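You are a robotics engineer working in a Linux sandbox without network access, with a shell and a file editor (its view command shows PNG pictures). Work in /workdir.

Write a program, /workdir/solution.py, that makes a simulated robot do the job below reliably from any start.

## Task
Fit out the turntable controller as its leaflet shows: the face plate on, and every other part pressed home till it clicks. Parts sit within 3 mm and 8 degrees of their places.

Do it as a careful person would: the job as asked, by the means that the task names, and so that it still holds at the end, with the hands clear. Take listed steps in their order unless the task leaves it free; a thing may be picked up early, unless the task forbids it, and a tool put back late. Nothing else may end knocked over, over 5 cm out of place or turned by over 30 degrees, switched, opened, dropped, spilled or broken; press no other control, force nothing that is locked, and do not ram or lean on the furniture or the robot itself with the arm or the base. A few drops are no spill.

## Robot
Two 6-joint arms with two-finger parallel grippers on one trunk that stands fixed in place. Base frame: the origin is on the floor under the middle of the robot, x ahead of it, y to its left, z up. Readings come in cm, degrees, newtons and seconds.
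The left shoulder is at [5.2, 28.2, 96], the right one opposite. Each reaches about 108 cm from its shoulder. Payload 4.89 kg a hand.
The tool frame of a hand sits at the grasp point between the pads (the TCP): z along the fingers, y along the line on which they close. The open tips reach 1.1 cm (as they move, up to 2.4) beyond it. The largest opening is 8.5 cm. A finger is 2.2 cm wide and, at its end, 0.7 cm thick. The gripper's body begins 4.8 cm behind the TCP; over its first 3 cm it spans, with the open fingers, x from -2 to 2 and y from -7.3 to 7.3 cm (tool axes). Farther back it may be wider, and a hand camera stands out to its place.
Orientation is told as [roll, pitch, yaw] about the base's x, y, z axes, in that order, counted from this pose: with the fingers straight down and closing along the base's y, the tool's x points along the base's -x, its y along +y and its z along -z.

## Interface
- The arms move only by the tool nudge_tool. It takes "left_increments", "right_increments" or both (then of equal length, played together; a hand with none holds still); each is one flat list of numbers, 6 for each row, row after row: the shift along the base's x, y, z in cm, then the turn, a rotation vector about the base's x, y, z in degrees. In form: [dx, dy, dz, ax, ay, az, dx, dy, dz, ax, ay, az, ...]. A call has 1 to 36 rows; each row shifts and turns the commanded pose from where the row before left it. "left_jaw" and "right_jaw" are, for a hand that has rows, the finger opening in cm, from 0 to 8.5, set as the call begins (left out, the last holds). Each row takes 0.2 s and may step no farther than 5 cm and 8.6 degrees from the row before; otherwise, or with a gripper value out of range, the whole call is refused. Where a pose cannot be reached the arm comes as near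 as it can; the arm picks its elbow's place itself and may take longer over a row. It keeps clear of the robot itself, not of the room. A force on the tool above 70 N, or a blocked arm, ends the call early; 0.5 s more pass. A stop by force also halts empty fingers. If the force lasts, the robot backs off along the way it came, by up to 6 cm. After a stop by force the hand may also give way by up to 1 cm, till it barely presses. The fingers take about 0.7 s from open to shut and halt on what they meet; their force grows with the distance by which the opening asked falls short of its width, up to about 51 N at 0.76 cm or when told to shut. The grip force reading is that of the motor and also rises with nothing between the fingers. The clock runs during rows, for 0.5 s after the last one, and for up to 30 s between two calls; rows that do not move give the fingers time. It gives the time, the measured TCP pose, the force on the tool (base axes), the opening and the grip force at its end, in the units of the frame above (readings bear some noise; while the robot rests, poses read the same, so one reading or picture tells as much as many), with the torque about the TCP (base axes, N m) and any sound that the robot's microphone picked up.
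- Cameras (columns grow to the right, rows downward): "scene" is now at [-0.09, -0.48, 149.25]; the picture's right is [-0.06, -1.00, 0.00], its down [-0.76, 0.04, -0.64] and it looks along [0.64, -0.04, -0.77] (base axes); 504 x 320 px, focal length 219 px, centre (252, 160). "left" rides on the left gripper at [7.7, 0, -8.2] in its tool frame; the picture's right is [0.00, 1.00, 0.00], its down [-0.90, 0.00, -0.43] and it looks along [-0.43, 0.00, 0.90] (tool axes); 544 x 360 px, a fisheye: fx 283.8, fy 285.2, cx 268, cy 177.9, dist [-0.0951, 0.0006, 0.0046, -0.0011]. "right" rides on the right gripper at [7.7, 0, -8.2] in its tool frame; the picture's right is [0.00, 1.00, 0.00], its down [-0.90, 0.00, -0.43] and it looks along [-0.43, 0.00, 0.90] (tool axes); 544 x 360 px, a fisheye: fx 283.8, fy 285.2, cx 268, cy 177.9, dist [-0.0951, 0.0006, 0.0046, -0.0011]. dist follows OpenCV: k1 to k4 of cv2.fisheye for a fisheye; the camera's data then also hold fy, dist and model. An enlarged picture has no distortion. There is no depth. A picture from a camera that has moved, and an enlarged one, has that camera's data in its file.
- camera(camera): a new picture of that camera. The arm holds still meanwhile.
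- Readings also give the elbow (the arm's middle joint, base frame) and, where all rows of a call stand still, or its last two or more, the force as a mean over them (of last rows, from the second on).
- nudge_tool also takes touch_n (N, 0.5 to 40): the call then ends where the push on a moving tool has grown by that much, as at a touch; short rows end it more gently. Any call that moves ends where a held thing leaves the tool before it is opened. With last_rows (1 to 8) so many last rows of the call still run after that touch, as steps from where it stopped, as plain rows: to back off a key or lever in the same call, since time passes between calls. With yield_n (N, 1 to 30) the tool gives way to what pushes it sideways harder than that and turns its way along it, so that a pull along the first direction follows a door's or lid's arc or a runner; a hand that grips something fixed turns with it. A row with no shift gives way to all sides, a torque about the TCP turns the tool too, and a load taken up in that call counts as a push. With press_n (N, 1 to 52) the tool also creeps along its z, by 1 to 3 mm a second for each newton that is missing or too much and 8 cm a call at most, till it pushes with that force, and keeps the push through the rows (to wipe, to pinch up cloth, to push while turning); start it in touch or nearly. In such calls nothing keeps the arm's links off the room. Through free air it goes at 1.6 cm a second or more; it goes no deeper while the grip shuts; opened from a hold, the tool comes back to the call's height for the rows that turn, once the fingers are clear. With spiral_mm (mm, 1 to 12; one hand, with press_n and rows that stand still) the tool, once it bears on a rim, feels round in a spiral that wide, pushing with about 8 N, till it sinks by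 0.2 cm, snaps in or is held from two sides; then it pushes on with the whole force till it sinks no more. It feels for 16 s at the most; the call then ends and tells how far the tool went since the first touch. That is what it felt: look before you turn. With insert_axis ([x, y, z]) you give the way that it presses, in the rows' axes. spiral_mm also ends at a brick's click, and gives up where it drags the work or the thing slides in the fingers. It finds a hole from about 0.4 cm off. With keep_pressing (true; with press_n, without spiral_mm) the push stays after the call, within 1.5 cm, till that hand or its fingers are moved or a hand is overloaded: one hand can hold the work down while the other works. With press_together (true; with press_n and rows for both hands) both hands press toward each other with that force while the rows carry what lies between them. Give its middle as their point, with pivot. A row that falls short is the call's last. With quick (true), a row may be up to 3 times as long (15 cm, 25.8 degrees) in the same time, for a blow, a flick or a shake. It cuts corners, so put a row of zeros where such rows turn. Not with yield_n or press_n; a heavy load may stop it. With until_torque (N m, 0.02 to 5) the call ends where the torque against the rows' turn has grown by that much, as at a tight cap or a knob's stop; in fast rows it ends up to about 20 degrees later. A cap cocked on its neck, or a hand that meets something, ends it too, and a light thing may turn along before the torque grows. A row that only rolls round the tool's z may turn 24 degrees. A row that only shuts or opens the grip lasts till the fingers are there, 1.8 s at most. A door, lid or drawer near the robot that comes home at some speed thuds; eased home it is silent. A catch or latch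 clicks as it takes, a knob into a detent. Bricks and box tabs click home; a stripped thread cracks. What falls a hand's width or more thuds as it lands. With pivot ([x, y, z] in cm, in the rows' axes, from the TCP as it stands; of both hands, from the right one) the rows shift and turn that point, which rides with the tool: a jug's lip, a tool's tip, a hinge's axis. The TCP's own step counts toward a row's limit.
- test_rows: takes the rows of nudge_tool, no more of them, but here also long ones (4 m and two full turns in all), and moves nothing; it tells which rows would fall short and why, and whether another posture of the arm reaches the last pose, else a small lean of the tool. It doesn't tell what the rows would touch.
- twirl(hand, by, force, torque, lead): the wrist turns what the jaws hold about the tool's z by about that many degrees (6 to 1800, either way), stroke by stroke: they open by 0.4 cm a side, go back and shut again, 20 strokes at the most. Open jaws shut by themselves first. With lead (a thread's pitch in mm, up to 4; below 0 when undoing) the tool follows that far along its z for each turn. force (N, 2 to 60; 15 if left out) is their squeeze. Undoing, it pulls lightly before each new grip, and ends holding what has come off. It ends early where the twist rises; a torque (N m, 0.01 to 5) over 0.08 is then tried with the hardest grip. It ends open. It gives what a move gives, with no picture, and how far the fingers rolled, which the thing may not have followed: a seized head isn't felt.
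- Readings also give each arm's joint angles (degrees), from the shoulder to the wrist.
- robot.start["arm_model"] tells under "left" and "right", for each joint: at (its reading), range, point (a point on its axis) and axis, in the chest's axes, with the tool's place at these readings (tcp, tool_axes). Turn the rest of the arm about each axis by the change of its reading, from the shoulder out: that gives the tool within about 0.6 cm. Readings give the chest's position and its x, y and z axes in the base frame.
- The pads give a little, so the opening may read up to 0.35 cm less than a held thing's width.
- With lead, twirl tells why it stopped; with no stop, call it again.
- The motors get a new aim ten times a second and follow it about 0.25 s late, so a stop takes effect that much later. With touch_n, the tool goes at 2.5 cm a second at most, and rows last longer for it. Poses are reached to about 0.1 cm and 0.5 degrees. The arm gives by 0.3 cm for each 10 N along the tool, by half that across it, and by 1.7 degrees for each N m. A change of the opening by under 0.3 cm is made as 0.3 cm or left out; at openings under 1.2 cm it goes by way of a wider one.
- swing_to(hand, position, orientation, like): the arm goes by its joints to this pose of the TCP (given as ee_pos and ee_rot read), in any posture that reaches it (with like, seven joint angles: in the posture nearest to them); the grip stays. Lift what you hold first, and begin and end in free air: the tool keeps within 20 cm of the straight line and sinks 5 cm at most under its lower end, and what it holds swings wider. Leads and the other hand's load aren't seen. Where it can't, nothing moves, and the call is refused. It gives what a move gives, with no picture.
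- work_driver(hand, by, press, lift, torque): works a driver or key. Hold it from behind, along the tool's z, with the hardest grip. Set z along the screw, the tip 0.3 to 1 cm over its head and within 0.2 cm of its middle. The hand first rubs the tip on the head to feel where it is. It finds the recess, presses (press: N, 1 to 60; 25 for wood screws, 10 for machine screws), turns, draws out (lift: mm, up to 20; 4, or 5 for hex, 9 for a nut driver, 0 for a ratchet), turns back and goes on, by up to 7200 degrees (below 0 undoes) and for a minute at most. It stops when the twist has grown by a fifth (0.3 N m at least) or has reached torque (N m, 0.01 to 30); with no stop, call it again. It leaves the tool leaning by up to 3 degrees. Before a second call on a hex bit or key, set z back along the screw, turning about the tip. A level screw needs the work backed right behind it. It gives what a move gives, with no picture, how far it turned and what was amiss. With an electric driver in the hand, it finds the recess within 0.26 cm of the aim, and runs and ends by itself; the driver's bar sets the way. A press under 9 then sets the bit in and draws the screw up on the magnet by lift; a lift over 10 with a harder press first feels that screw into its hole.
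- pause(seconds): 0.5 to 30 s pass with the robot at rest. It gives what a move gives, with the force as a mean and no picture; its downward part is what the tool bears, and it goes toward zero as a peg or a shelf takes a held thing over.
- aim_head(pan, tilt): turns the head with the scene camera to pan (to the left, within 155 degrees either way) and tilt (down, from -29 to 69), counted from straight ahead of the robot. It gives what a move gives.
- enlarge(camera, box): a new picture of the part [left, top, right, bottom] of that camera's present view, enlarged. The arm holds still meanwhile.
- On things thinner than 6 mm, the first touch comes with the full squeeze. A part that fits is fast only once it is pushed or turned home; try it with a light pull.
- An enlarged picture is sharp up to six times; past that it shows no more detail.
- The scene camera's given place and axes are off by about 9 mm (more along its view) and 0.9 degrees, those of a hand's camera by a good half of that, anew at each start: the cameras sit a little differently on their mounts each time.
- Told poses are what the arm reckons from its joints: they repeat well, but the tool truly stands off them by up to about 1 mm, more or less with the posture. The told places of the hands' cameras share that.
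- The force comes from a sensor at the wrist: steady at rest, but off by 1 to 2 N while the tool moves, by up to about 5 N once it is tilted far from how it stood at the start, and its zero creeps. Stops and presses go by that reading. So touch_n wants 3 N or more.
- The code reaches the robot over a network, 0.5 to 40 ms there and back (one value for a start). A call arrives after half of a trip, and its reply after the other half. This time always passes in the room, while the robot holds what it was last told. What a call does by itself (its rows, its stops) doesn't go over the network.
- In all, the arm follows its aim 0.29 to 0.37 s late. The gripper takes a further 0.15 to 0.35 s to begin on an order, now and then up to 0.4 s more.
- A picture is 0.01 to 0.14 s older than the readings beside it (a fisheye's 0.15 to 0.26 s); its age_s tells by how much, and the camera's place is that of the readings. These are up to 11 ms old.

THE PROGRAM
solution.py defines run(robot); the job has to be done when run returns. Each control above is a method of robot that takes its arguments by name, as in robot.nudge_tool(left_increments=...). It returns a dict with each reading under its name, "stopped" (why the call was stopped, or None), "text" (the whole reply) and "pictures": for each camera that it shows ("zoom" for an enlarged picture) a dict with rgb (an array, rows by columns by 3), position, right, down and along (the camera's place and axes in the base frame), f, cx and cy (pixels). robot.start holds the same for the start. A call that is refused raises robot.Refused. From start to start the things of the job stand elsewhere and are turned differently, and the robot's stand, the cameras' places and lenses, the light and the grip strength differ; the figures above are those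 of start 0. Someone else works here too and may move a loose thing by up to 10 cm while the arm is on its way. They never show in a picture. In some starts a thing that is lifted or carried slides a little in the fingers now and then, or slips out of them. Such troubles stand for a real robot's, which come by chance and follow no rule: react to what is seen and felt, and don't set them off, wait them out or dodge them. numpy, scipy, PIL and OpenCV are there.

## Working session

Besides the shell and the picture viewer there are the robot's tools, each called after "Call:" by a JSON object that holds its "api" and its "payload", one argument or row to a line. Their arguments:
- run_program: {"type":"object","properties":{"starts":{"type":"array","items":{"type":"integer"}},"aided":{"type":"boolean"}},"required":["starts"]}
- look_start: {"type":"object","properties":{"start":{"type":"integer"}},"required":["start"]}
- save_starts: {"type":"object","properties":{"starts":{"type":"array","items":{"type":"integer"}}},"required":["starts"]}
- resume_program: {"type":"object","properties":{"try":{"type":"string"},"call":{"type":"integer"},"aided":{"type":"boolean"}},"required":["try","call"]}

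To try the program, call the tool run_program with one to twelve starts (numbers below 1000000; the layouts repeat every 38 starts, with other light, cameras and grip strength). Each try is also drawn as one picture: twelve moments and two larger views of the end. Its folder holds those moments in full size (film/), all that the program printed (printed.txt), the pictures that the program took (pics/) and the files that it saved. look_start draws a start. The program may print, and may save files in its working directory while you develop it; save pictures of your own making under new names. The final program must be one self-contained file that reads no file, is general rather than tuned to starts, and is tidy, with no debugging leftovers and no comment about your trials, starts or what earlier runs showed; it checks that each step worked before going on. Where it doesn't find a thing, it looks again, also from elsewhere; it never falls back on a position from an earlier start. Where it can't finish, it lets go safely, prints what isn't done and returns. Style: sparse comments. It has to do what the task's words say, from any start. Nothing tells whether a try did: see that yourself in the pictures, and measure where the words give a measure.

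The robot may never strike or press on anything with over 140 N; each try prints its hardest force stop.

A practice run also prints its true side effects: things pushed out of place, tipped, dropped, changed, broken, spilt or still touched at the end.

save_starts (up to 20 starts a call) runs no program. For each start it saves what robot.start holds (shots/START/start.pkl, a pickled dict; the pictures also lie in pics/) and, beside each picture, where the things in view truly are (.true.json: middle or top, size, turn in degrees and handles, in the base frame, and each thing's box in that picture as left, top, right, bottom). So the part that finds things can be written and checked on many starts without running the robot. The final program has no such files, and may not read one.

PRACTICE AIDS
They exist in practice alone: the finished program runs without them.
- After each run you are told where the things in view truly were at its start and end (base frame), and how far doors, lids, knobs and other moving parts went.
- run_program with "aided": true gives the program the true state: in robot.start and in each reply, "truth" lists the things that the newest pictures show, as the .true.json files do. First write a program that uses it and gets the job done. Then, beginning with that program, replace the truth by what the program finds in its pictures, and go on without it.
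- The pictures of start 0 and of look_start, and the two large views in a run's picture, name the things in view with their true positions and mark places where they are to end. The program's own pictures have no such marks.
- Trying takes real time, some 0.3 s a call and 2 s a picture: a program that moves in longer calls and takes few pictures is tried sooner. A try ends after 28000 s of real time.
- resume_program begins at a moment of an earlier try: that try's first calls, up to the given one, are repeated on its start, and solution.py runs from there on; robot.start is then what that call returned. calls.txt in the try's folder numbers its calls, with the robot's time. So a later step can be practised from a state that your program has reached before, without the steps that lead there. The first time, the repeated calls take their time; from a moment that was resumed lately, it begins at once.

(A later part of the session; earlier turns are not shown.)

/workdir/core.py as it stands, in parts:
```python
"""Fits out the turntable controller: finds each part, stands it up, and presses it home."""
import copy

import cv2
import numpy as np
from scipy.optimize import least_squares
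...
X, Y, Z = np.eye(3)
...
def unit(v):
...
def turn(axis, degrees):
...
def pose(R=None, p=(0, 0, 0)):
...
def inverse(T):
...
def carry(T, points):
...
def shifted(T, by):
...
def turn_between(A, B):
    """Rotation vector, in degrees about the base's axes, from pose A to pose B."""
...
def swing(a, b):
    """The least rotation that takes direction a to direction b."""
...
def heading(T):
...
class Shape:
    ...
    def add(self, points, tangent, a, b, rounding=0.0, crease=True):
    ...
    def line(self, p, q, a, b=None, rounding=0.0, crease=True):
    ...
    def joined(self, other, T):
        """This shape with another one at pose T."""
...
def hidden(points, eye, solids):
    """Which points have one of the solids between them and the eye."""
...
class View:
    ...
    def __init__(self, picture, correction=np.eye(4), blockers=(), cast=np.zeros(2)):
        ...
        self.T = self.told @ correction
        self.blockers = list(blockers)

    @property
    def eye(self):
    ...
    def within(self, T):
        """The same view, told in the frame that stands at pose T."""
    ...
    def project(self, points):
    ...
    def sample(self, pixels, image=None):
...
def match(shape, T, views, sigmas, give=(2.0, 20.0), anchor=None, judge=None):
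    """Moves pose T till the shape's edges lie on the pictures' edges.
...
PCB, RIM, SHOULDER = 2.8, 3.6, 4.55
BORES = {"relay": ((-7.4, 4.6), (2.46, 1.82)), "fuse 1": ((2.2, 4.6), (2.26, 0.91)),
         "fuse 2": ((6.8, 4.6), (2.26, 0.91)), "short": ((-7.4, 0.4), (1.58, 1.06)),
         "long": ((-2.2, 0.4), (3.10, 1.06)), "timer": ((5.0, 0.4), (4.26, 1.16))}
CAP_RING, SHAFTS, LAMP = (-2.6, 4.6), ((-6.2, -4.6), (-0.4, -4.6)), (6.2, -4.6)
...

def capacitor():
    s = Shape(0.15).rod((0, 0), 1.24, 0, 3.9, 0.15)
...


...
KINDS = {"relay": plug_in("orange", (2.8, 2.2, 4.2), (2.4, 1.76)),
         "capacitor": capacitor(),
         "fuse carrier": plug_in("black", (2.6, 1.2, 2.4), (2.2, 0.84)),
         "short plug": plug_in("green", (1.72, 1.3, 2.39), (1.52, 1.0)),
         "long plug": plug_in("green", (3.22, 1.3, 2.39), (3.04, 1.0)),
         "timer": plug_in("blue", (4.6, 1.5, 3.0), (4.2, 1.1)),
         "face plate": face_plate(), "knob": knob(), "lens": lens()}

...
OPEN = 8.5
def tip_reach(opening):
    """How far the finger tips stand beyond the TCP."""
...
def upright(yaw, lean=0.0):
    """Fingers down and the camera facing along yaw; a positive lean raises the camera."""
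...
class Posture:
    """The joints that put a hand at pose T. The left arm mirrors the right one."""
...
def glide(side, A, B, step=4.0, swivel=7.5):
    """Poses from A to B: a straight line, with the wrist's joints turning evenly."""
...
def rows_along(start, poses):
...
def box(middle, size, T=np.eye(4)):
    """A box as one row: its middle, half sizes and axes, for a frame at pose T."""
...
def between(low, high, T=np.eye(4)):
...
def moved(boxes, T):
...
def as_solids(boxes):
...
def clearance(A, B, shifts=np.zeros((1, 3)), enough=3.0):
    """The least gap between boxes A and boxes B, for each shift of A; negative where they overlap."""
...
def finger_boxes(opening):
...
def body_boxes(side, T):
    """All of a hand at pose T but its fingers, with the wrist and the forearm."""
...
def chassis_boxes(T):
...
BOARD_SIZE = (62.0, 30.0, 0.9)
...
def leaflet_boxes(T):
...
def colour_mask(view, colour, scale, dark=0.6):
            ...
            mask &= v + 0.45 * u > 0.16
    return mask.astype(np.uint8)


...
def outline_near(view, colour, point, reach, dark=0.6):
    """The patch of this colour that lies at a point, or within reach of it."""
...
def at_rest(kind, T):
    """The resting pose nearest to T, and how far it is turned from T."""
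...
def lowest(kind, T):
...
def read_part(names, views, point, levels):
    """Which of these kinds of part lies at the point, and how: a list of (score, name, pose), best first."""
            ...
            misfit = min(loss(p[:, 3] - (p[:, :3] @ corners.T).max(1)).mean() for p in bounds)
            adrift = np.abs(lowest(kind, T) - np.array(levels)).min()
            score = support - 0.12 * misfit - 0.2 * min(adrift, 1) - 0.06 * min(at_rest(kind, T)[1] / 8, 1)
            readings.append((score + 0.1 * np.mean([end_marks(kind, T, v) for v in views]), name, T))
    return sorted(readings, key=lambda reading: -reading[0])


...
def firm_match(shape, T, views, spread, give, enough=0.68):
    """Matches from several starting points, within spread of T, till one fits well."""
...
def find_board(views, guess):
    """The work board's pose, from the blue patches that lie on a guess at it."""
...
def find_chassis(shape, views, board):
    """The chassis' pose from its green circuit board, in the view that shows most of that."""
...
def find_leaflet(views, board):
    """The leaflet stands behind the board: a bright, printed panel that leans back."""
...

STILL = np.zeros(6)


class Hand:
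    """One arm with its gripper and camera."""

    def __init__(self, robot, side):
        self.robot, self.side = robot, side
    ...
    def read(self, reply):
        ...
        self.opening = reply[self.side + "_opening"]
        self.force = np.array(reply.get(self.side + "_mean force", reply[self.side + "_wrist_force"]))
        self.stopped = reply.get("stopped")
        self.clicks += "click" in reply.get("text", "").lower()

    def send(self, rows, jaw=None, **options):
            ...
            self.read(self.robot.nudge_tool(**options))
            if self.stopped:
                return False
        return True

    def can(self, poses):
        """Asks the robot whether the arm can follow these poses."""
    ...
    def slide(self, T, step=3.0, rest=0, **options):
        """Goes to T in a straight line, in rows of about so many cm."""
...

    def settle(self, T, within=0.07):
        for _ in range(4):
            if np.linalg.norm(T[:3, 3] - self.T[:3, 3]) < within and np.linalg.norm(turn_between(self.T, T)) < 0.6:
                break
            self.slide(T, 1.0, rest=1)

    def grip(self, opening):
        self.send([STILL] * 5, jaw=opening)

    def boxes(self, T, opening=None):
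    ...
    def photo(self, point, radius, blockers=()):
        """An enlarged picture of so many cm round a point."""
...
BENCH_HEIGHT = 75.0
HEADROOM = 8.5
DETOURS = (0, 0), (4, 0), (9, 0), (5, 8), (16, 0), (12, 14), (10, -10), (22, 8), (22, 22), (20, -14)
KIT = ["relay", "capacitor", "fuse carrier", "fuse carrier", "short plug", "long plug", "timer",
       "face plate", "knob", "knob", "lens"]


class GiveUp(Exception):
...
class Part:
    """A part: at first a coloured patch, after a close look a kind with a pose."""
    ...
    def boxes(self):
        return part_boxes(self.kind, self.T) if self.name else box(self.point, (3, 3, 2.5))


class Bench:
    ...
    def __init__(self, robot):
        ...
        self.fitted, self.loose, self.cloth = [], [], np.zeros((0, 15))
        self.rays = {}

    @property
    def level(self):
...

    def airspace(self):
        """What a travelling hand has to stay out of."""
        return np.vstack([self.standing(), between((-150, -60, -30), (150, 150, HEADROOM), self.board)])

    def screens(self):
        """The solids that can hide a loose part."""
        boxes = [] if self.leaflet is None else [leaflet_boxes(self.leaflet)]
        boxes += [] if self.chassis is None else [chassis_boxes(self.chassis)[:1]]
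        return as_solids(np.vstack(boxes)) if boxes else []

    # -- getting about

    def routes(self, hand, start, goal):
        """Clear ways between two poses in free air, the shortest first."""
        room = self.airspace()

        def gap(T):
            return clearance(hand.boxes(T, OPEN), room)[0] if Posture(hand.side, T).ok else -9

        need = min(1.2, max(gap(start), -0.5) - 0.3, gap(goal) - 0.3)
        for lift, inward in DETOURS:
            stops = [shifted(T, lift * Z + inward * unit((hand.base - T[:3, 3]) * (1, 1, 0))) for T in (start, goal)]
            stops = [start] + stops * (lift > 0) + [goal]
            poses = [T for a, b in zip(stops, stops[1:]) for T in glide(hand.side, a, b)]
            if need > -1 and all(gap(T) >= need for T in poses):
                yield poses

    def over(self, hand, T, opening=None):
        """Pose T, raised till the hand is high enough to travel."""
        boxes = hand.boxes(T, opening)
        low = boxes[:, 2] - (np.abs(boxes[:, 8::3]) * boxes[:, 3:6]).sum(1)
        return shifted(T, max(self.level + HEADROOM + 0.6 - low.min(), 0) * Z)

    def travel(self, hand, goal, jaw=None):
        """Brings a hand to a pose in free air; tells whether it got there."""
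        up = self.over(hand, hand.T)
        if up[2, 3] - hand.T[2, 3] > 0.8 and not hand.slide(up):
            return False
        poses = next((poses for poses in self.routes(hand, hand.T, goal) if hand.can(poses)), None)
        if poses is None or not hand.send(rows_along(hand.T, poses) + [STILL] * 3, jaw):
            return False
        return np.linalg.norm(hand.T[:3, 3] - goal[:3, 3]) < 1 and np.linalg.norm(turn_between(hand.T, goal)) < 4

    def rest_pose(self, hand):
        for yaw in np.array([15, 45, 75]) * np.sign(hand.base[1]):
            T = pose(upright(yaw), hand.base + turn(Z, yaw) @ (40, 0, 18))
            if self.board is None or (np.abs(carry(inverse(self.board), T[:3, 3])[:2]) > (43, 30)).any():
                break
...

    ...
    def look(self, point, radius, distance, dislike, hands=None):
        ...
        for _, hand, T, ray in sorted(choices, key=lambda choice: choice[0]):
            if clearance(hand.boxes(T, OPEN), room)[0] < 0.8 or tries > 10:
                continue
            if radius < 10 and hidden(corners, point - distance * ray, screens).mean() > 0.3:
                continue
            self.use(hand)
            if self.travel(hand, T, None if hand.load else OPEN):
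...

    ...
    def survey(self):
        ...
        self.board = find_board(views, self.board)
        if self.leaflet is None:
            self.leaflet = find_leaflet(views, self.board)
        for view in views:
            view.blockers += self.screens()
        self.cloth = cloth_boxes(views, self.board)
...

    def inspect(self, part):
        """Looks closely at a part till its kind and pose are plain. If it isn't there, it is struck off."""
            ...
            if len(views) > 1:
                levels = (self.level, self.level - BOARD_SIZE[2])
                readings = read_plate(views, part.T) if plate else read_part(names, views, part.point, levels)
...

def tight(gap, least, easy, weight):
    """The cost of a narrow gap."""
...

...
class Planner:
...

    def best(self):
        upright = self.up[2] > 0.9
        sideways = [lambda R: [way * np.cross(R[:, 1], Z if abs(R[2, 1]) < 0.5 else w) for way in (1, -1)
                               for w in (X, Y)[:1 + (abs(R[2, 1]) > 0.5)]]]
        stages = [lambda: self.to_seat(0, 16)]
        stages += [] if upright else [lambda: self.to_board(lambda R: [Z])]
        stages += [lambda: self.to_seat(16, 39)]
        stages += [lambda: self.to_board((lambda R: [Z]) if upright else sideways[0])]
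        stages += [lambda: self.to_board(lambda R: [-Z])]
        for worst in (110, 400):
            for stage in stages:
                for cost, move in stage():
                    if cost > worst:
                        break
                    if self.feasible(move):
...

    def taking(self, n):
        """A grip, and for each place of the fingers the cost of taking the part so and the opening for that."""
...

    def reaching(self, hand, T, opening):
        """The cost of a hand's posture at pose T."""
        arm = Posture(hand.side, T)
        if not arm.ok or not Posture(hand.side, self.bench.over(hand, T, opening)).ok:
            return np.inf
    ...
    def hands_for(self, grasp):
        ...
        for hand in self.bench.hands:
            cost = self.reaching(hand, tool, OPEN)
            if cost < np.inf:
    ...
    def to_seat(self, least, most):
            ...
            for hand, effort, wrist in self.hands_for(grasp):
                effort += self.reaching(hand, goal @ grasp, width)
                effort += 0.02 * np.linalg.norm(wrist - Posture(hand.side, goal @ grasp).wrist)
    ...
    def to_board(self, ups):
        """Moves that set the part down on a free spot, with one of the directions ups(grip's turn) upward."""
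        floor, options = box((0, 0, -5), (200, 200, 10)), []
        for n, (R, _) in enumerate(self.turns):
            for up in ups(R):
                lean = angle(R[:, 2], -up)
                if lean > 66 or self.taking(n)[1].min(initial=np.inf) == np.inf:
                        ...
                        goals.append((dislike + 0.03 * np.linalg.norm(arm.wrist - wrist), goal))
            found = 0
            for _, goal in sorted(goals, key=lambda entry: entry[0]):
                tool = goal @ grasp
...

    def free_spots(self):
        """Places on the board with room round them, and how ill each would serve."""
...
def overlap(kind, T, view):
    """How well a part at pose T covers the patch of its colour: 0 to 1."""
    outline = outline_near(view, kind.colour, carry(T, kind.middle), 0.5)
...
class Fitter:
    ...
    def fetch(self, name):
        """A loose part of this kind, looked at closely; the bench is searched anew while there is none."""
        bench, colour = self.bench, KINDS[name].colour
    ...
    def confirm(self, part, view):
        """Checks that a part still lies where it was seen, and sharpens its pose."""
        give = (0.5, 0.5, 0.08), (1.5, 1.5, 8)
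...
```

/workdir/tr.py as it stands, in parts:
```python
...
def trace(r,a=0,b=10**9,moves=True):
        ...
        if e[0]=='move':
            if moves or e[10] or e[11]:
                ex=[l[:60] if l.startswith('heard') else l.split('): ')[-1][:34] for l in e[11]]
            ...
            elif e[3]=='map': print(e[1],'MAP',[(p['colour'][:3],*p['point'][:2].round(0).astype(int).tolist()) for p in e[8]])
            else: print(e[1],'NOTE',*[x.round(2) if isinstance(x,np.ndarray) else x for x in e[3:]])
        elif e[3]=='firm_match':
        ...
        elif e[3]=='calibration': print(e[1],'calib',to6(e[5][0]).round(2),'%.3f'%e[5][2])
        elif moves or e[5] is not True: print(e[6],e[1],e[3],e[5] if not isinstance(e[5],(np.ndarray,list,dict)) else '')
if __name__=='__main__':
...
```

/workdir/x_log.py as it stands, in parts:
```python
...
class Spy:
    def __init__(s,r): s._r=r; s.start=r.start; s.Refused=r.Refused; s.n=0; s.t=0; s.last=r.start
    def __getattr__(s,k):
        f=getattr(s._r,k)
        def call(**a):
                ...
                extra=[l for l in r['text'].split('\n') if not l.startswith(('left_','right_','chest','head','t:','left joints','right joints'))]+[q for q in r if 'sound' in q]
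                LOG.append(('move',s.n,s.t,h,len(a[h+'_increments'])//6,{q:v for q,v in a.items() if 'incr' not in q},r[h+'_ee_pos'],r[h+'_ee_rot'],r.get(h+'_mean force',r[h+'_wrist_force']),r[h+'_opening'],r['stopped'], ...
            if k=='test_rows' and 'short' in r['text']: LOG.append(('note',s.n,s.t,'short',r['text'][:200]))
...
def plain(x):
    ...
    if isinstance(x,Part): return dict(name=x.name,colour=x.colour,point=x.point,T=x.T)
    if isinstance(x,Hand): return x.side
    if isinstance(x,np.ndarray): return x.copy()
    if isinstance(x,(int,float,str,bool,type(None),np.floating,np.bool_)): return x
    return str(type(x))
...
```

```bash
cd /workdir && cp -r src src_v1 && python3 - <<'EOF'
import re
def sub(f,a,b,n=1):
    s=open('src/'+f).read(); assert s.count(a)>=1,(f,a); open('src/'+f,'w').write(s.replace(a,b) if n==0 else s.replace(a,b,n))
sub('a_head.py','import copy\n','import copy\nimport heapq\nimport re\n')
# hand
sub('j_hand.py','''STILL = np.zeros(6)

''','''STILL = np.zeros(6)


class Slipped(Exception):
    """What a hand held has left its fingers."""

''')
sub('j_hand.py','''        self.force = np.array(reply.get(self.side + "_mean force", reply[self.side + "_wrist_force"]))
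        self.stopped = reply.get("stopped")
        self.clicks += "click" in reply.get("text", "").lower()
''','''        self.stopped = reply.get("stopped")
        self.clicks += bool(re.search("heard:.*(snap|click)", reply.get("text", "")))
''')
sub('j_hand.py','''            if self.stopped:
                return False
''','''            if self.load and (self.opening < 0.6 or "left the tool" in str(self.stopped)):
                raise Slipped
            if self.stopped:
                return False
''')
sub('j_hand.py','''    def settle(self, T, within=0.07):
        for _ in range(4):
            if np.linalg.norm(T[:3, 3] - self.T[:3, 3]) < within and np.linalg.norm(turn_between(self.T, T)) < 0.6:
                break
            self.slide(T, 1.0, rest=1)

    def grip(self, opening):
        self.send([STILL] * 5, jaw=opening)
''','''    def settle(self, T, within):
        """Works off what the arm is short of pose T, sideways and in its turn."""
        for _ in range(3):
            if np.linalg.norm((T - self.T)[:2, 3]) < within and np.linalg.norm(turn_between(self.T, T)) < 1.2:
                break
            self.slide(T, 1.0, rest=1)

    def grip(self, opening):
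        self.send([STILL] * 5, jaw=opening)

    def press(self, forces, **first):
        """Pushes down, harder step by step, till there is a click, and eases off. Tells whether it clicked."""
        clicks = self.clicks
        for force in forces:
            if self.clicks == clicks:
                self.send([STILL] * (6 if force < 50 else 12), press_n=force, insert_axis=[0, 0, -1], **first)
                first = {}
        self.send([STILL] * 7, press_n=3, insert_axis=[0, 0, -1])
        return self.clicks > clicks
''')
# view
sub('c_view.py','''        self.blockers = list(blockers)
''','''        self.blockers = list(blockers)
        self.news = None
''')
# bench
sub('k_bench.py','''HEADROOM = 8.5
DETOURS = (0, 0), (4, 0), (9, 0), (5, 8), (16, 0), (12, 14), (10, -10), (22, 8), (22, 22), (20, -14)
KIT = ["relay", "capacitor", "fuse carrier", "fuse carrier", "short plug", "long plug", "timer",
       "face plate", "knob", "knob", "lens"]
''','''HEADROOM, CARRYING_HEADROOM, MARGIN = 8.0, 1.0, 1.2
DETOURS = [(lift, 0) for lift in (0, 1, 2, 3, 4.5, 6, 9)] + [(5, 8), (16, 0), (12, 14), (10, -10), (22, 8), (22, 22), (20, -14)]
''')
sub('k_bench.py','box(self.point, (3, 3, 2.5))','box(self.point, (3, 3, 3.6))')
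sub('k_bench.py','''        self.rays = {}
''','''        self.rays = {}
        self.stations, self.record = [], {}
''')
sub('k_bench.py','''    def airspace(self):
        """What a travelling hand has to stay out of."""
        return np.vstack([self.standing(), between((-150, -60, -30), (150, 150, HEADROOM), self.board)])
''','''    def airspace(self, low=False):
        """What a travelling hand has to stay out of."""
        top = CARRYING_HEADROOM if low else HEADROOM
        return np.vstack([self.standing(), self.clutter(), between((-150, -60, -30), (150, 150, top), self.board)])

    def on_chassis(self, point, margin=0.0):
        return (np.abs(carry(inverse(self.chassis), point)[:2]) < np.add((10.5, 7.2), margin)).all()
''')
sub('k_bench.py','''        boxes = [] if self.leaflet is None else [leaflet_boxes(self.leaflet)]
        boxes += [] if self.chassis is None else [chassis_boxes(self.chassis)[:1]]
        return as_solids(np.vstack(boxes)) if boxes else []
''','''        solids = [] if self.leaflet is None else as_solids(leaflet_boxes(self.leaflet))
        return solids + ([] if self.chassis is None else self.assembly.placed(self.chassis))
''')
s=open('src/k_bench.py').read()
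a=s.index('    def routes(self'); b=s.index('    def rest_pose')
s=s[:a]+'''    def routes(self, hand, start, goal):
        """Clear ways between two poses in free air, the shortest first. A load is carried low and slowly."""
        room, opening, step = (self.airspace(True), None, 1.6) if hand.load else (self.airspace(), OPEN, 4)

        def gap(T):
            return clearance(hand.boxes(T, opening), room)[0] if Posture(hand.side, T).ok else -9

        need = min(MARGIN, max(gap(start), -0.5), gap(goal)) - 0.3
        top = max(start[2, 3], goal[2, 3])
        ways = [[pose(T[:3, :3], (*(T[:2, 3] + inward * unit(hand.base[:2] - T[:2, 3])), top + lift))
                 for T in (start, goal)] for lift, inward in DETOURS]
        for way in [[]] + ways:
            stops = [start] + way + [goal]
            poses = [T for a, b in zip(stops, stops[1:]) for T in glide(hand.side, a, b, step)]
            if need > -1 and all(gap(T) >= need for T in poses):
                yield poses

    def over(self, hand, T, opening=None):
        """Pose T, raised till the hand is free to travel."""
        lifts = np.outer(np.arange(0, 14, 0.2), Z)
        gaps = clearance(hand.boxes(T, opening), self.airspace(bool(hand.load)), lifts, MARGIN)
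        return shifted(T, lifts[gaps.argmax()])

    def travel(self, hand, goal, jaw=None):
        """Brings a hand to a pose in free air; tells whether it got there."""
        up = self.over(hand, hand.T)
        if up[2, 3] - hand.T[2, 3] > 0.3 and not hand.slide(up):
            return False
        routes = zip(range(4), self.routes(hand, hand.T, goal))
        poses = next((poses for _, poses in routes if hand.can(poses)), None)
        if poses is None or not hand.send(rows_along(hand.T, poses) + [STILL] * 3, jaw):
            return False
        return np.linalg.norm(hand.T[:3, 3] - goal[:3, 3]) < 1 and np.linalg.norm(turn_between(hand.T, goal)) < 4

'''+s[b:]
s=s.replace('''            if clearance(hand.boxes(T, OPEN), room)[0] < 0.8 or tries > 10:
                continue
            if radius < 10 and hidden(corners, point - distance * ray, screens).mean() > 0.3:
                continue
''','''            if tries > 10:
                break
            if clearance(hand.boxes(T, OPEN), room)[0] < 0.8:
                continue
            if radius < 10 and hidden(corners, point - distance * ray, screens).mean() > 0.3:
                continue
''')
a=s.index('    def inspect(self')
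s=s[:a]+'''    def review(self):
        """Views of the chassis from the same three stations each time; brings its pose up to date."""
        for _ in range(3):
            middle, views, rays = carry(self.chassis, RIM * Z), {}, []
            for n, (hand, T) in enumerate(self.stations):
                self.use(hand)
                if self.travel(hand, T, OPEN):
                    views[n] = hand.photo(middle, 12)
            while len(self.stations) < 3 and len(rays) < 4:
                view = self.look(middle, 12, 27, fresh(rays, 24, 48), [hand for hand, _ in self.stations[:1]])
                rays.append(unit(middle - view.eye) if view else Z)
                if view:
                    views[len(self.stations)] = view
                    self.stations.append((view.hand, view.hand.T))
            T, support = firm_match(self.assembly, self.chassis, list(views.values()), 0.3, CHASSIS_GIVE, 0.5)
            if support > 0.42:
                self.chassis = pose(turn(Z, heading(T)), T[:3, 3])
                for view in views.values():
                    view.chassis = match(self.assembly, T, [view], (0.08, 0.04), (0.2, 0.5))[0]
                    view.blockers += self.assembly.placed(self.chassis)
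                return views
            self.find_chassis()
            self.stations, self.record = [], {}
        raise GiveUp("the chassis cannot be seen well")

    def search_chassis(self, name, views):
        """Finds a part that has fallen on the chassis, by what has changed there since the last record."""
        for n in views.keys() & self.record.keys():
            views[n].news = changes(self.record[n], views[n])
        views = [view for view in views.values() if view.news is not None]
        point = fallen_at(KINDS[name].colour, views, self.chassis)
        if point is None:
            return False
        self.loose.insert(0, Part(KINDS[name].colour, point))
        views += [view for view in self.close_ups(point, 2) if view]
        readings = read_part([name], views, point, (self.level + PCB, self.level + 5.2))
        if not readings:
            self.loose.pop(0)
            return False
        self.loose[0].name = name
        self.loose[0].put(readings[0][2])
        return True

    def close_ups(self, point, count):
        rays = []
        for _ in range(count):
            view = self.look(point, 4.5, 22, fresh(rays, 15, 45))
            if view:
                rays.append(unit(point - view.eye))
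                view.news = np.zeros(view.rgb.shape[:2], np.uint8)
                view.blockers += self.screens()
                yield view

'''+s[a:]
s=s.replace("levels = (self.level, self.level - BOARD_SIZE[2])","levels = (self.level - BOARD_SIZE[2], self.level)")
s=s.replace('''        if self.leaflet is None:
            self.leaflet = find_leaflet(views, self.board)
''','''        leaflet = find_leaflet(views, self.board)
        self.leaflet = self.leaflet if leaflet is None else leaflet
''')
open('src/k_bench.py','w').write(s)
sub('h_pose.py','''            adrift = np.abs(lowest(kind, T) - np.array(levels)).min()
''','''            adrift = np.abs(lowest(kind, T) - np.array(levels)).min()
            adrift *= not (np.ptp(levels) > 2 and levels[0] < lowest(kind, T) < levels[1])
''')
sub('g_colour.py','''    return mask.astype(np.uint8)
''','''    return mask.astype(np.uint8) if view.news is None else mask & view.news
''')
open('src/i_find.py','a').write('''

CHASSIS_GIVE = (1, 1, 0.3), (0.4, 0.4, 4)


def changes(before, after):
    """Which pixels of a view of the chassis differ from an earlier view from the same station."""
    marks = [(x, y, RIM) for x in (-10, 10) for y in (-7, 7)]
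    H = cv2.getPerspectiveTransform(*(np.float32(v.project(carry(v.chassis, marks))) for v in (before, after)))
    old = cv2.warpPerspective(before.soft, H, tuple(after.size.tolist()), borderMode=cv2.BORDER_REPLICATE)
    old, new = np.log(old + 12), np.log(after.soft + 12)
    return np.uint8(np.maximum(new - cv2.dilate(old, None), cv2.erode(old, None) - new).max(2) > 0.13)


def fallen_at(colour, views, chassis):
    """The place over the chassis at which the views agree on something new of this colour, or None."""
    grid = carry(chassis, np.mgrid[-11:11.1:0.3, -7.8:7.9:0.3, 3.4:6.5:0.6].reshape(3, -1).T)
    votes = np.zeros(len(grid))
    for view in views:
        scale = view.scale(chassis[:3, 3])
        mask = cv2.GaussianBlur(np.float32(colour_mask(view, colour, scale)), (0, 0), 0.5 * scale)
        votes += view.sample(view.project(grid)[None], mask)[0] / len(views)
    return grid[votes.argmax()] if votes.max() > 0.25 else None
''')
# planner
s=open('src/l_plan.py').read()
a=s.index('    def best(self)'); b=s.index('    def taking(self')
s=s[:a]+'''    def best(self):
        """The cheapest move that the arm can make. Each stage is worked out only when its turn may have come."""
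        def stage(penalty, moves, *arguments):
            yield penalty + 20, None
            yield from ((penalty + max(cost, 20), move) for cost, move in moves(*arguments))

        stands, detour = self.up[2] > 0.9, 130 + 120 * self.part.shifts
        stages = [stage(0, self.to_seat, 0, 16), stage(20, self.to_seat, 16, 39),
                  stage(detour if stands else 50, self.to_board, [Z]),
                  stage(detour + 60 * stands, self.to_board, None), stage(detour + 80, self.to_board, [-Z])]
        moves = heapq.merge(*stages, key=lambda entry: entry[0])
        return next((move for _, move in moves if move and self.feasible(move)), None)

'''+s[b:]
s=s.replace('''        if not arm.ok or not Posture(hand.side, self.bench.over(hand, T, opening)).ok:''','''        if not arm.ok or not Posture(hand.side, shifted(T, 9 * Z)).ok:''')
s=s.replace('def reaching(self, hand, T, opening):','def reaching(self, hand, T):').replace('self.reaching(hand, tool, OPEN)','self.reaching(hand, tool)').replace('self.reaching(hand, goal @ grasp, width)','self.reaching(hand, goal @ grasp)')
s=s.replace('''            cost = self.reaching(hand, tool)
            if cost < np.inf:
''','''            cost = self.reaching(hand, tool)
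            if cost < np.inf and clearance(body_boxes(hand.side, tool), self.room)[0] > 0.45:
''')
s=s.replace('''with one of the directions ups(grip's turn) upward."""''','''with one of these directions upward, or else on its side."""''')
s=s.replace("            for up in ups(R):\n","            for up in ups or sides(R[:, 1]):\n")
s=s.replace('''def tight(gap''','''def sides(closing):
    """The sides that a part can be laid on while the fingers close along this line."""
    ways = [X, Y] if abs(closing[2]) > 0.5 else [np.cross(closing, Z)]
    return ways + [-way for way in ways]


def tight(gap''')
a=s.index('            found = 0\n'); b=s.index('    def free_spots')
s=s[:a]+'''            goals = (goal for _, goal in sorted(goals, key=lambda entry: entry[0]))
            goals = (goal for goal in goals if self.roomy(hand, goal @ grasp, width + 2) and self.can_go_on(goal))
            for _, goal in zip(range(2), goals):
                yield cost, Move(hand, grasp, width, gape, goal, False)

    def roomy(self, hand, T, opening):
        if self.reaching(hand, T) > 4:
            return False
        boxes = hand.boxes(T, opening)
        return clearance(boxes, self.clutter)[0] > 0.6 and clearance(boxes, self.room[2:])[0] > 1.2

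    def can_go_on(self, goal):
        """Whether a part that is laid on its side there could next be taken from its top end, to be stood up."""
        if abs(goal[2, 2]) > 0.5:
            return True
        R = upright(np.degrees(np.arctan2(-goal[1, 2], -goal[0, 2])), -35)
        T = pose(R, carry(goal, self.kind.middle) - 2 * R[:, 2])
        return any(self.roomy(hand, T, self.kind.size[0] + 2) for hand in self.bench.hands)

'''+s[b:]
open('src/l_plan.py','w').write(s)
EOF
cat > src/m_work.py <<'EOF'

# ---------------------------------------------------------------- doing the job

FORCES = 8, 17, 27, 38, 52


class Step:
    """A part, its pose on the chassis, and how far it sinks from where it first meets its seat."""

    def __init__(self, name, xy, height=PCB, depth=RIM - PCB):
        self.name, self.seat, self.depth = name, pose(p=(*xy, height)), depth
        self.kind, self.snaps = KINDS[name], name != "face plate"

    def nearest(self, T):
        """The seat, spun as far as the part's symmetry allows towards pose T on the chassis."""
        if self.kind.round:
            return pose(swing(T[:3, 2], Z) @ T[:3, :3], self.seat[:3, 3])
        return self.seat @ pose(turn(Z, 180 * (self.snaps and T[0, 0] < 0)))

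    def misplaced(self, T):
        """How far a part at pose T is from the seat: sideways, upward and in degrees."""
        off = T[:3, 3] - self.seat[:3, 3]
        return np.hypot(*off[:2]), off[2], np.linalg.norm(turn_between(T, self.nearest(T)))

    def entered(self, T):
        aside, above, turned = self.misplaced(T)
        return aside < 0.3 and above < (self.depth + 0.15 if self.snaps else 0.8) and turned < 11

    def home(self, T):
        aside, above, turned = self.misplaced(T)
        return aside < 0.25 and above < 0.2 and turned < 6


LEAFLET = [Step("relay", BORES["relay"][0]), Step("capacitor", CAP_RING),
           Step("fuse carrier", BORES["fuse 1"][0]), Step("fuse carrier", BORES["fuse 2"][0]),
           Step("short plug", BORES["short"][0]), Step("long plug", BORES["long"][0]), Step("timer", BORES["timer"][0]),
           Step("face plate", (0, LAMP[1]), 3.35, 1.55), Step("knob", SHAFTS[0], 5.0, 1.15),
           Step("knob", SHAFTS[1], 5.0, 1.15), Step("lens", LAMP, 4.87, 0.85)]


def overlap(kind, T, view):
    """How well a part at pose T covers the patch of its colour: 0 to 1."""
    outline = outline_near(view, kind.colour, carry(T, kind.middle), 0.5)
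    if outline is None:
        return 0.0
    a, b = cv2.convexHull(outline), cv2.convexHull(np.float32(view.project(carry(T, kind.corners))))
    return cv2.intersectConvexConvex(a, b)[0] / max(cv2.contourArea(a), cv2.contourArea(b))


class Fitter:
    def __init__(self, robot):
        self.bench = Bench(robot)
        self.done = []

    # -- finding and taking

    def fetch(self, name):
        """A loose part of this kind, looked at closely; the bench is searched anew while there is none."""
        bench, colour = self.bench, KINDS[name].colour
        for again in range(4):
            if again and not (again == 2 and bench.search_chassis(name, bench.review())):
                bench.survey()
            while True:
                known = [part for part in bench.loose if part.name == name]
                if known:
                    return known[0]
                unknown = [part for part in bench.loose if part.colour == colour and part.name is None]
                if not unknown:
                    break
                bench.inspect(unknown[0])
        return None

    def recover(self, part, T, views=None):
        """Looks for a part that was last known at pose T, and then for whatever else has moved."""
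        bench, point = self.bench, carry(T, part.kind.middle)
        if bench.on_chassis(point, 4) and bench.search_chassis(part.name, views or bench.review()):
            return
        guess = Part(part.colour, np.array([*point[:2], bench.level + 0.8]), T=shifted(T, (bench.level - T[2, 3]) * Z))
        bench.loose.insert(0, guess)
        if bench.on_chassis(point) or not bench.inspect(guess):
            bench.survey()

    def confirm(self, part, view):
        """Checks that a part still lies where it was seen, and sharpens its pose."""
        give = (0.5, 0.5, 0.08), (1.5, 1.5, 8)
        T, support = firm_match(part.kind.shape, part.T, [view], 0.3, give, 0.45)
        plain = part.colour != "white" and not self.bench.on_chassis(part.point, 1.5)
        if support < 0.25 or (plain and support + overlap(part.kind, T, view) < 1.05):
            return False
        part.put(T)
        return True

    def pick(self, part, move):
        bench, hand = self.bench, move.hand
        if not bench.travel(hand, bench.over(hand, part.T @ move.grasp, OPEN), OPEN):
            return False
        if not self.confirm(part, hand.photo(part.point, part.kind.radius + 2.2, bench.screens())):
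            return False
        goal = part.T @ move.grasp
        way = way_out(goal)
        hand.send([STILL] * 3, jaw=move.gape)
        near = shifted(goal, 0.6 * way)
        if hand.slide(shifted(goal, 4.5 * way)) and hand.slide(near, 0.5, touch_n=5):
            hand.settle(near, 0.15)
            if not hand.slide(goal, 0.1, rest=1, touch_n=4):
                hand.slide(shifted(hand.T, 0.12 * way), rest=1)
        if np.linalg.norm(hand.T[:3, 3] - goal[:3, 3]) < 0.45:
            hand.grip(0)
            if abs(hand.opening - move.width) < 0.35:
                held = inverse(hand.T) @ part.T
                R = swing(held[:3, :3] @ move.grasp[:3, 1], Y) @ held[:3, :3]
                part.put(pose(R, carry(held, part.kind.middle) * (1, 0, 1) - R @ part.kind.middle))
                bench.loose.remove(part)
                hand.load = part
                hand.slide(shifted(hand.T, 1.5 * way), 0.5)
                return True
            hand.grip(move.gape)
        hand.slide(shifted(hand.T, 3 * way), 1)
        return False

    def check_load(self, hand, view, slack):
        """Measures how the part sits in the fingers, where it may have slid; tells whether it was made out."""
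        part, view, fits = hand.load, view.within(hand.T), []
        for slid, swung in ((0, 0), (0.6, 0), (0, 14), (0, -14), (1.2, 0), (0.6, 28), (0.6, -28)):
            R = turn(Y, swung)
            guess = pose(R, part.point - R @ part.point + slid * Z) @ part.T
            give = (slack, 0.1, slack), (1, 25 * slack, 1)
            fits.append(firm_match(part.kind.shape, guess, [view], 0.3, give, 0.45))
            if fits[-1][1] > 0.5:
                break
            slack = 0.4
        T, support = max(fits, key=lambda fit: fit[1] + 0.08 * (fit is fits[0]))
        if support > 0.25:
            part.put(T)
        return support > 0.25

    def fits_at(self, hand, T):
        """Whether the hand, without its load, has room at pose T."""
        bench = self.bench
        boxes = np.vstack([body_boxes(hand.side, T), moved(finger_boxes(hand.opening), T)])
        return Posture(hand.side, T).ok and clearance(boxes, np.vstack([bench.ground(), bench.standing()]))[0] > -0.12

    # -- putting down

    def let_go(self, hand, wider):
        part, hand.load = hand.load, None
        part.put(hand.T @ part.T)
        hand.grip(hand.opening + wider)
        hand.slide(shifted(hand.T, 2.5 * Z), 0.8)
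        return part

    def set_down(self, hand, goal, tool):
        """Lowers the load till it touches: to the goal, or if it sits ill in the fingers with the hand at pose tool."""
        bench, part = self.bench, hand.load
        if not bench.travel(hand, bench.over(hand, tool)):
            tool = shifted(hand.T, (tool[2, 3] - hand.T[2, 3]) * Z)
        seen = self.check_load(hand, hand.photo(carry(hand.T, part.point), part.kind.radius + 1.2), 0.2)
        now = hand.T @ part.T
        better = pose(swing(now[:3, :3] @ goal[2, :3], goal[:3, :3] @ goal[2, :3]) @ now[:3, :3], goal[:3, 3]) @ inverse(part.T)
        if seen and np.linalg.norm(better[:3, 3] - tool[:3, 3]) < 2.5 and self.fits_at(hand, better):
            tool = better
        hand.slide(pose(tool[:3, :3], (*tool[:2, 3], max(hand.T[2, 3], tool[2, 3] + 1.5))))
        if hand.slide(shifted(tool, 0.6 * Z), 0.4, touch_n=5):
            hand.slide(shifted(tool, -1.2 * Z), 0.07, touch_n=3)
        self.let_go(hand, 1.6)
        placed, tipped = at_rest(part.kind, part.T)
        if seen and tipped < 12 and abs(lowest(part.kind, placed) - bench.level) < 0.5:
            part.put(shifted(placed, (bench.level - lowest(part.kind, placed)) * Z))
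            bench.loose.insert(0, part)
        else:
            self.recover(part, part.T)

    def line_up(self, hand, step):
        """Brings the load just over its seat, by what the camera shows of both. Gives the hand's pose for home."""
        bench, part, chassis = self.bench, hand.load, self.bench.chassis
        for round_ in range(4):
            view = hand.photo(carry(chassis, step.seat[:3, 3] + step.depth * Z), 7 if round_ else 9)
            if not self.check_load(hand, view, 0.1 if round_ else 0.2):
                return None
            view.blockers += part.kind.shape.placed(hand.T @ part.T)
            chassis, support = firm_match(bench.assembly, chassis, [view], 0.3, CHASSIS_GIVE, 0.6)
            goal = chassis @ step.nearest(inverse(chassis) @ hand.T @ part.T) @ inverse(part.T)
            if support < 0.4 or not self.fits_at(hand, goal):
                return None
            off = hand.T[:3, 3] - goal[:3, 3]
            if np.hypot(*off[:2]) < 0.3 and off[2] < step.depth + 0.9:
                hand.settle(shifted(goal, max(off[2], step.depth + 0.25) * Z), 0.08)
                return goal
            hand.slide(shifted(goal, max(off[2], step.depth + 0.5) * Z))
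            hand.slide(shifted(goal, (step.depth + 0.5) * Z), 0.4, rest=3, touch_n=5)
        return None

    def insert(self, move, step):
        """Presses the load into its seat and lets go. Tells whether it clicked; None if it is still held."""
        bench, hand = self.bench, move.hand
        if not bench.travel(hand, bench.over(hand, move.goal @ move.grasp)):
            return None
        for feel in ({}, {"spiral_mm": 4}):
            goal = self.line_up(hand, step)
            if goal is None:
                return None
            if not step.snaps:
                hand.slide(shifted(goal, 0.3 * Z), 0.15, touch_n=4)
            clicked = hand.press(FORCES if step.snaps else FORCES[:1], **feel)
            if clicked or hand.T[2, 3] - goal[2, 3] < 0.45:
                self.let_go(hand, LET_GO)
                return clicked
            hand.slide(shifted(goal, (step.depth + 0.6) * Z), 0.3, rest=3)
        return None

    def push(self, part, step):
        """Presses a part that stands in its seat with the shut finger tips. Tells whether it clicked."""
        bench, top = self.bench, carry(part.T, part.kind.size[2] * Z)
        if not step.snaps:
            top = carry(part.T, (2.9, 0, part.kind.size[2]))
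        choices = [(hand, pose(upright(heading(bench.chassis) + yaw), top + tip_reach(0) * Z))
                   for hand in bench.hands for yaw in range(0, 360, 30)]
        room = bench.standing()

        def dislike(choice):
            hand, T = choice
            gap = clearance(hand.boxes(T, 0), room, -step.depth / 2 * Z[None], 1.0)[0]
            return 20 * (hand is not bench.hand) + 0.1 * abs(Posture(hand.side, T).wrist[2]) - 100 * gap

        for hand, T in sorted((c for c in choices if Posture(c[0].side, c[1]).ok), key=dislike)[:4]:
            bench.use(hand)
            if bench.travel(hand, bench.over(hand, T, OPEN), 0):
                hand.slide(shifted(T, 0.5 * Z), 0.4, touch_n=5)
                hand.settle(shifted(T, 0.5 * Z), 0.12)
                clicked = hand.press(FORCES if step.snaps else FORCES[:2])
                hand.slide(shifted(hand.T, 3 * Z), 1)
                return clicked
        return False

    # -- the steps

    def check(self, part, step, clicked, pushed):
        """Looks at a part that was left in its seat. If it is home it joins the assembly, else it is loose again."""
        bench, views = self.bench, self.bench.review()
        seat = step.nearest(inverse(bench.chassis) @ part.T)
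        fits = [match(step.kind.shape, bench.chassis @ shifted(seat, up * step.depth * Z), list(views.values()),
                      (0.14, 0.08, 0.05, 0.03), (0.3, 5)) for up in (0, 0.45, 0.9)]
        T, support = max(fits, key=lambda fit: fit[1])
        seen, local = support > 0.3, inverse(bench.chassis) @ T
        if clicked or (seen and step.home(local) and (pushed or not step.snaps)):
            part.put(seat)
            bench.fitted.append(part)
            bench.assembly = bench.assembly.joined(step.kind.shape, seat)
            bench.record = views
            return True
        if seen and step.entered(local):
            part.put(T)
            bench.loose.insert(0, part)
        else:
            self.recover(part, part.T, views)
        return False

    def handle(self, part, step, shunned):
        """Makes one move with a part. Tells whether it clicked; None if it wasn't left in its seat."""
        bench, origin = self.bench, part.T
        move = Planner(bench, part, bench.chassis @ step.seat, shunned).best()
        if move is None:
            bench.loose.remove(part)
            self.recover(part, origin)
            return None
        hand = move.hand
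        try:
            if not self.pick(part, move):
                shunned.append((origin @ move.grasp)[:3, :3])
                bench.loose.remove(part)
                self.recover(part, origin)
            elif not move.seated:
                part.shifts += move.goal[2, :3] @ origin[2, :3] > 0.9
                self.set_down(hand, move.goal, move.goal @ move.grasp)
            else:
                clicked = self.insert(move, step)
                if clicked is not None:
                    return clicked
                shunned.append((origin @ move.grasp)[:3, :3])
                self.set_down(hand, origin, origin @ move.grasp)
                bench.record = bench.review()
        except Slipped:
            self.let_go(hand, 0)
            self.recover(part, part.T)
        return None

    def fit(self, step):
        bench, shunned, pushes = self.bench, [], 0
        for _ in range(12):
            part = self.fetch(step.name)
            if part is None:
                break
            push = pushes < 2 and step.entered(inverse(bench.chassis) @ part.T)
            pushes = pushes + 1 if push else 0
            if push:
                bench.loose.remove(part)
            clicked = self.push(part, step) if push else self.handle(part, step, shunned)
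            if clicked is not None and self.check(part, step, clicked, push):
                return True
        return False

    def work(self):
        bench = self.bench
        bench.find_board()
        bench.find_chassis()
        bench.use(bench.hand)
        bench.survey()
        bench.record = bench.review()
        for step in LEAFLET:
            if not self.fit(step):
                raise GiveUp(f"the {step.name} could not be fitted")
            self.done.append(step)

    def finish(self):
        """Lowers whatever is still held, lets go of it and takes both hands away."""
        bench = self.bench
        for hand in bench.hands:
            if hand.load:
                hand.load = None
                hand.slide(shifted(hand.T, -12 * Z), 0.3, touch_n=4)
                hand.grip(hand.opening + 1.5)
        for hand in sorted(bench.hands, key=lambda hand: hand is not bench.hand):
            bench.withdraw(hand) if bench.board is None else bench.park(hand)


def run(robot):
    fitter = Fitter(robot)
    try:
        fitter.work()
    except (GiveUp, robot.Refused) as reason:
        print("Stopped:", reason)
    finally:
        fitter.finish()
    left = [step.name for step in LEAFLET if step not in fitter.done]
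    print("Not fitted: " + ", ".join(left) if left else "All parts are fitted.")
EOF
cat > x_job.py <<'EOF'
watch(globals(),'firm_match'); watch(globals(),'overlap'); watch(globals(),'fallen_at')
for _n in('confirm','pick','check_load','set_down','insert','line_up','push','recover','fits_at'): watch(Fitter,_n)
def state(b): return dict(board=b.board,chassis=b.chassis,leaflet=b.leaflet,cloth=b.cloth,loose=plain(b.loose),fitted=plain(b.fitted),hands=[h.T for h in b.hands],hand=b.hand.side)
_best=Planner.best
def best(s):
    t0=time.process_time(); st=state(s.bench); m=_best(s)
    note('plan',s.part.name,s.part.T,m and dict(hand=m.hand.side,grasp=m.grasp,width=m.width,gape=m.gape,goal=m.goal,seated=m.seated),time.process_time()-t0,st,s.seat,s.part.shifts,list(s.shunned)); return m
Planner.best=best
_sv=Bench.survey
def survey(b): _sv(b); note('map',b.board,b.chassis,b.leaflet,b.cloth,plain(b.loose))
Bench.survey=survey
_rv=Bench.review
def review(b):
    v=_rv(b); note('review',{n:dict(pack(w),chassis=w.chassis) for n,w in v.items()},state(b)); return v
Bench.review=review
_sc=Bench.search_chassis
def search_chassis(b,name,views):
    rec={n:dict(pack(w),chassis=w.chassis) for n,w in b.record.items()}; now={n:dict(pack(w),chassis=w.chassis) for n,w in views.items()}; n0=SPY[0].n
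    r=_sc(b,name,views); note('search',name,rec,now,state(b),r,n0,[t for t in SPY[0].truth]); return r
Bench.search_chassis=search_chassis
_ck=Fitter.check
def check(f,part,step,clicked,pushed):
    got=[]; _m=globals()['match']
    def m(*a,**k):
        r=_m(*a,**k)
        if a[0] is step.kind.shape and len(got)<3: got.append((np.round(step.misplaced(inverse(f.bench.chassis)@r[0]),2),round(r[1],2)))
        return r
    globals()['match']=m
    try: r=_ck(f,part,step,clicked,pushed)
    finally: globals()['match']=_m
    note('check',step.name,clicked,pushed,r,max(got,key=lambda g:g[1])); return r
Fitter.check=check
run=logged(run)
EOF
cat > x_drop.py <<'EOF'
# test harness: lets the part go at a random moment over the chassis, once per step
_rng=np.random.default_rng(); ARM=[0,None]
_ins=Fitter.insert
def insert(f,move,step):
    ARM[:]=(0,f.bench)
    if not getattr(step,'dropped',0): ARM[0]=int(_rng.integers(1,22))
    try: return _ins(f,move,step)
    except Slipped: step.dropped=1; raise
    finally: ARM[0]=0
Fitter.insert=insert
_send=Hand.send
def send(h,rows,jaw=None,**o):
    if ARM[0] and h.load:
        p=h.T[:3,3].copy()
        for i,row in enumerate(rows):
            p=p+np.array(row[:3]); ARM[0]-=bool(ARM[1].on_chassis(p,0.5))
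            if not ARM[0] or 'press_n' in o:
                ARM[0]=0; part,h.load=h.load,None
                if i>1: _send(h,rows[:i-1])
                _send(h,rows[max(i-1,0):i+1]+[STILL]*2,h.opening+.8); h.load=part; note('DROP',part.name); raise Slipped
    return _send(h,rows,jaw,**o)
Hand.send=send
EOF
python3 - <<'EOF'
s=open('/workdir/x_log.py').read()
s=s.replace("s.last=r.start\n","s.last=r.start; s.truth=[]\n").replace("s.last=r\n","s.last=r; s.truth=r.get('truth',s.truth) or s.truth\n")
s=s.replace("r.get(h+'_mean force',r[h+'_wrist_force'])","r[h+'_wrist_force']")
s=s.replace("    if isinstance(x,Hand): return x.side\n","    if isinstance(x,Hand): return x.side\n    if isinstance(x,Step): return x.name\n")
open('/workdir/x_log.py','w').write(s)
s=open('/workdir/tr.py').read()
s=s.replace("            else: print(e[1],'NOTE'","            elif e[3]=='review': pass\n            elif e[3]=='search': print(e[1],'SEARCH',e[4],e[8])\n            else: print(e[1],'NOTE'")
s=s.replace("if moves or e[10] or e[11]:","if moves or (e[10] and 'touch_n' not in e[5]) or any('heard' in l for l in e[11]):")
s=s.replace("elif moves or e[5] is not True: print","elif moves or e[5] is False or e[3] in('recover','push') or (e[5] is None and e[3]!='set_down') or isinstance(e[5],str): print")
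open('/workdir/tr.py','w').write(s)
EOF
python3 build.py x_log.py x_job.py && python3 -c "import solution" && python3 -m pyflakes core.py 2>/dev/null | head
```

```text
(no output)
```

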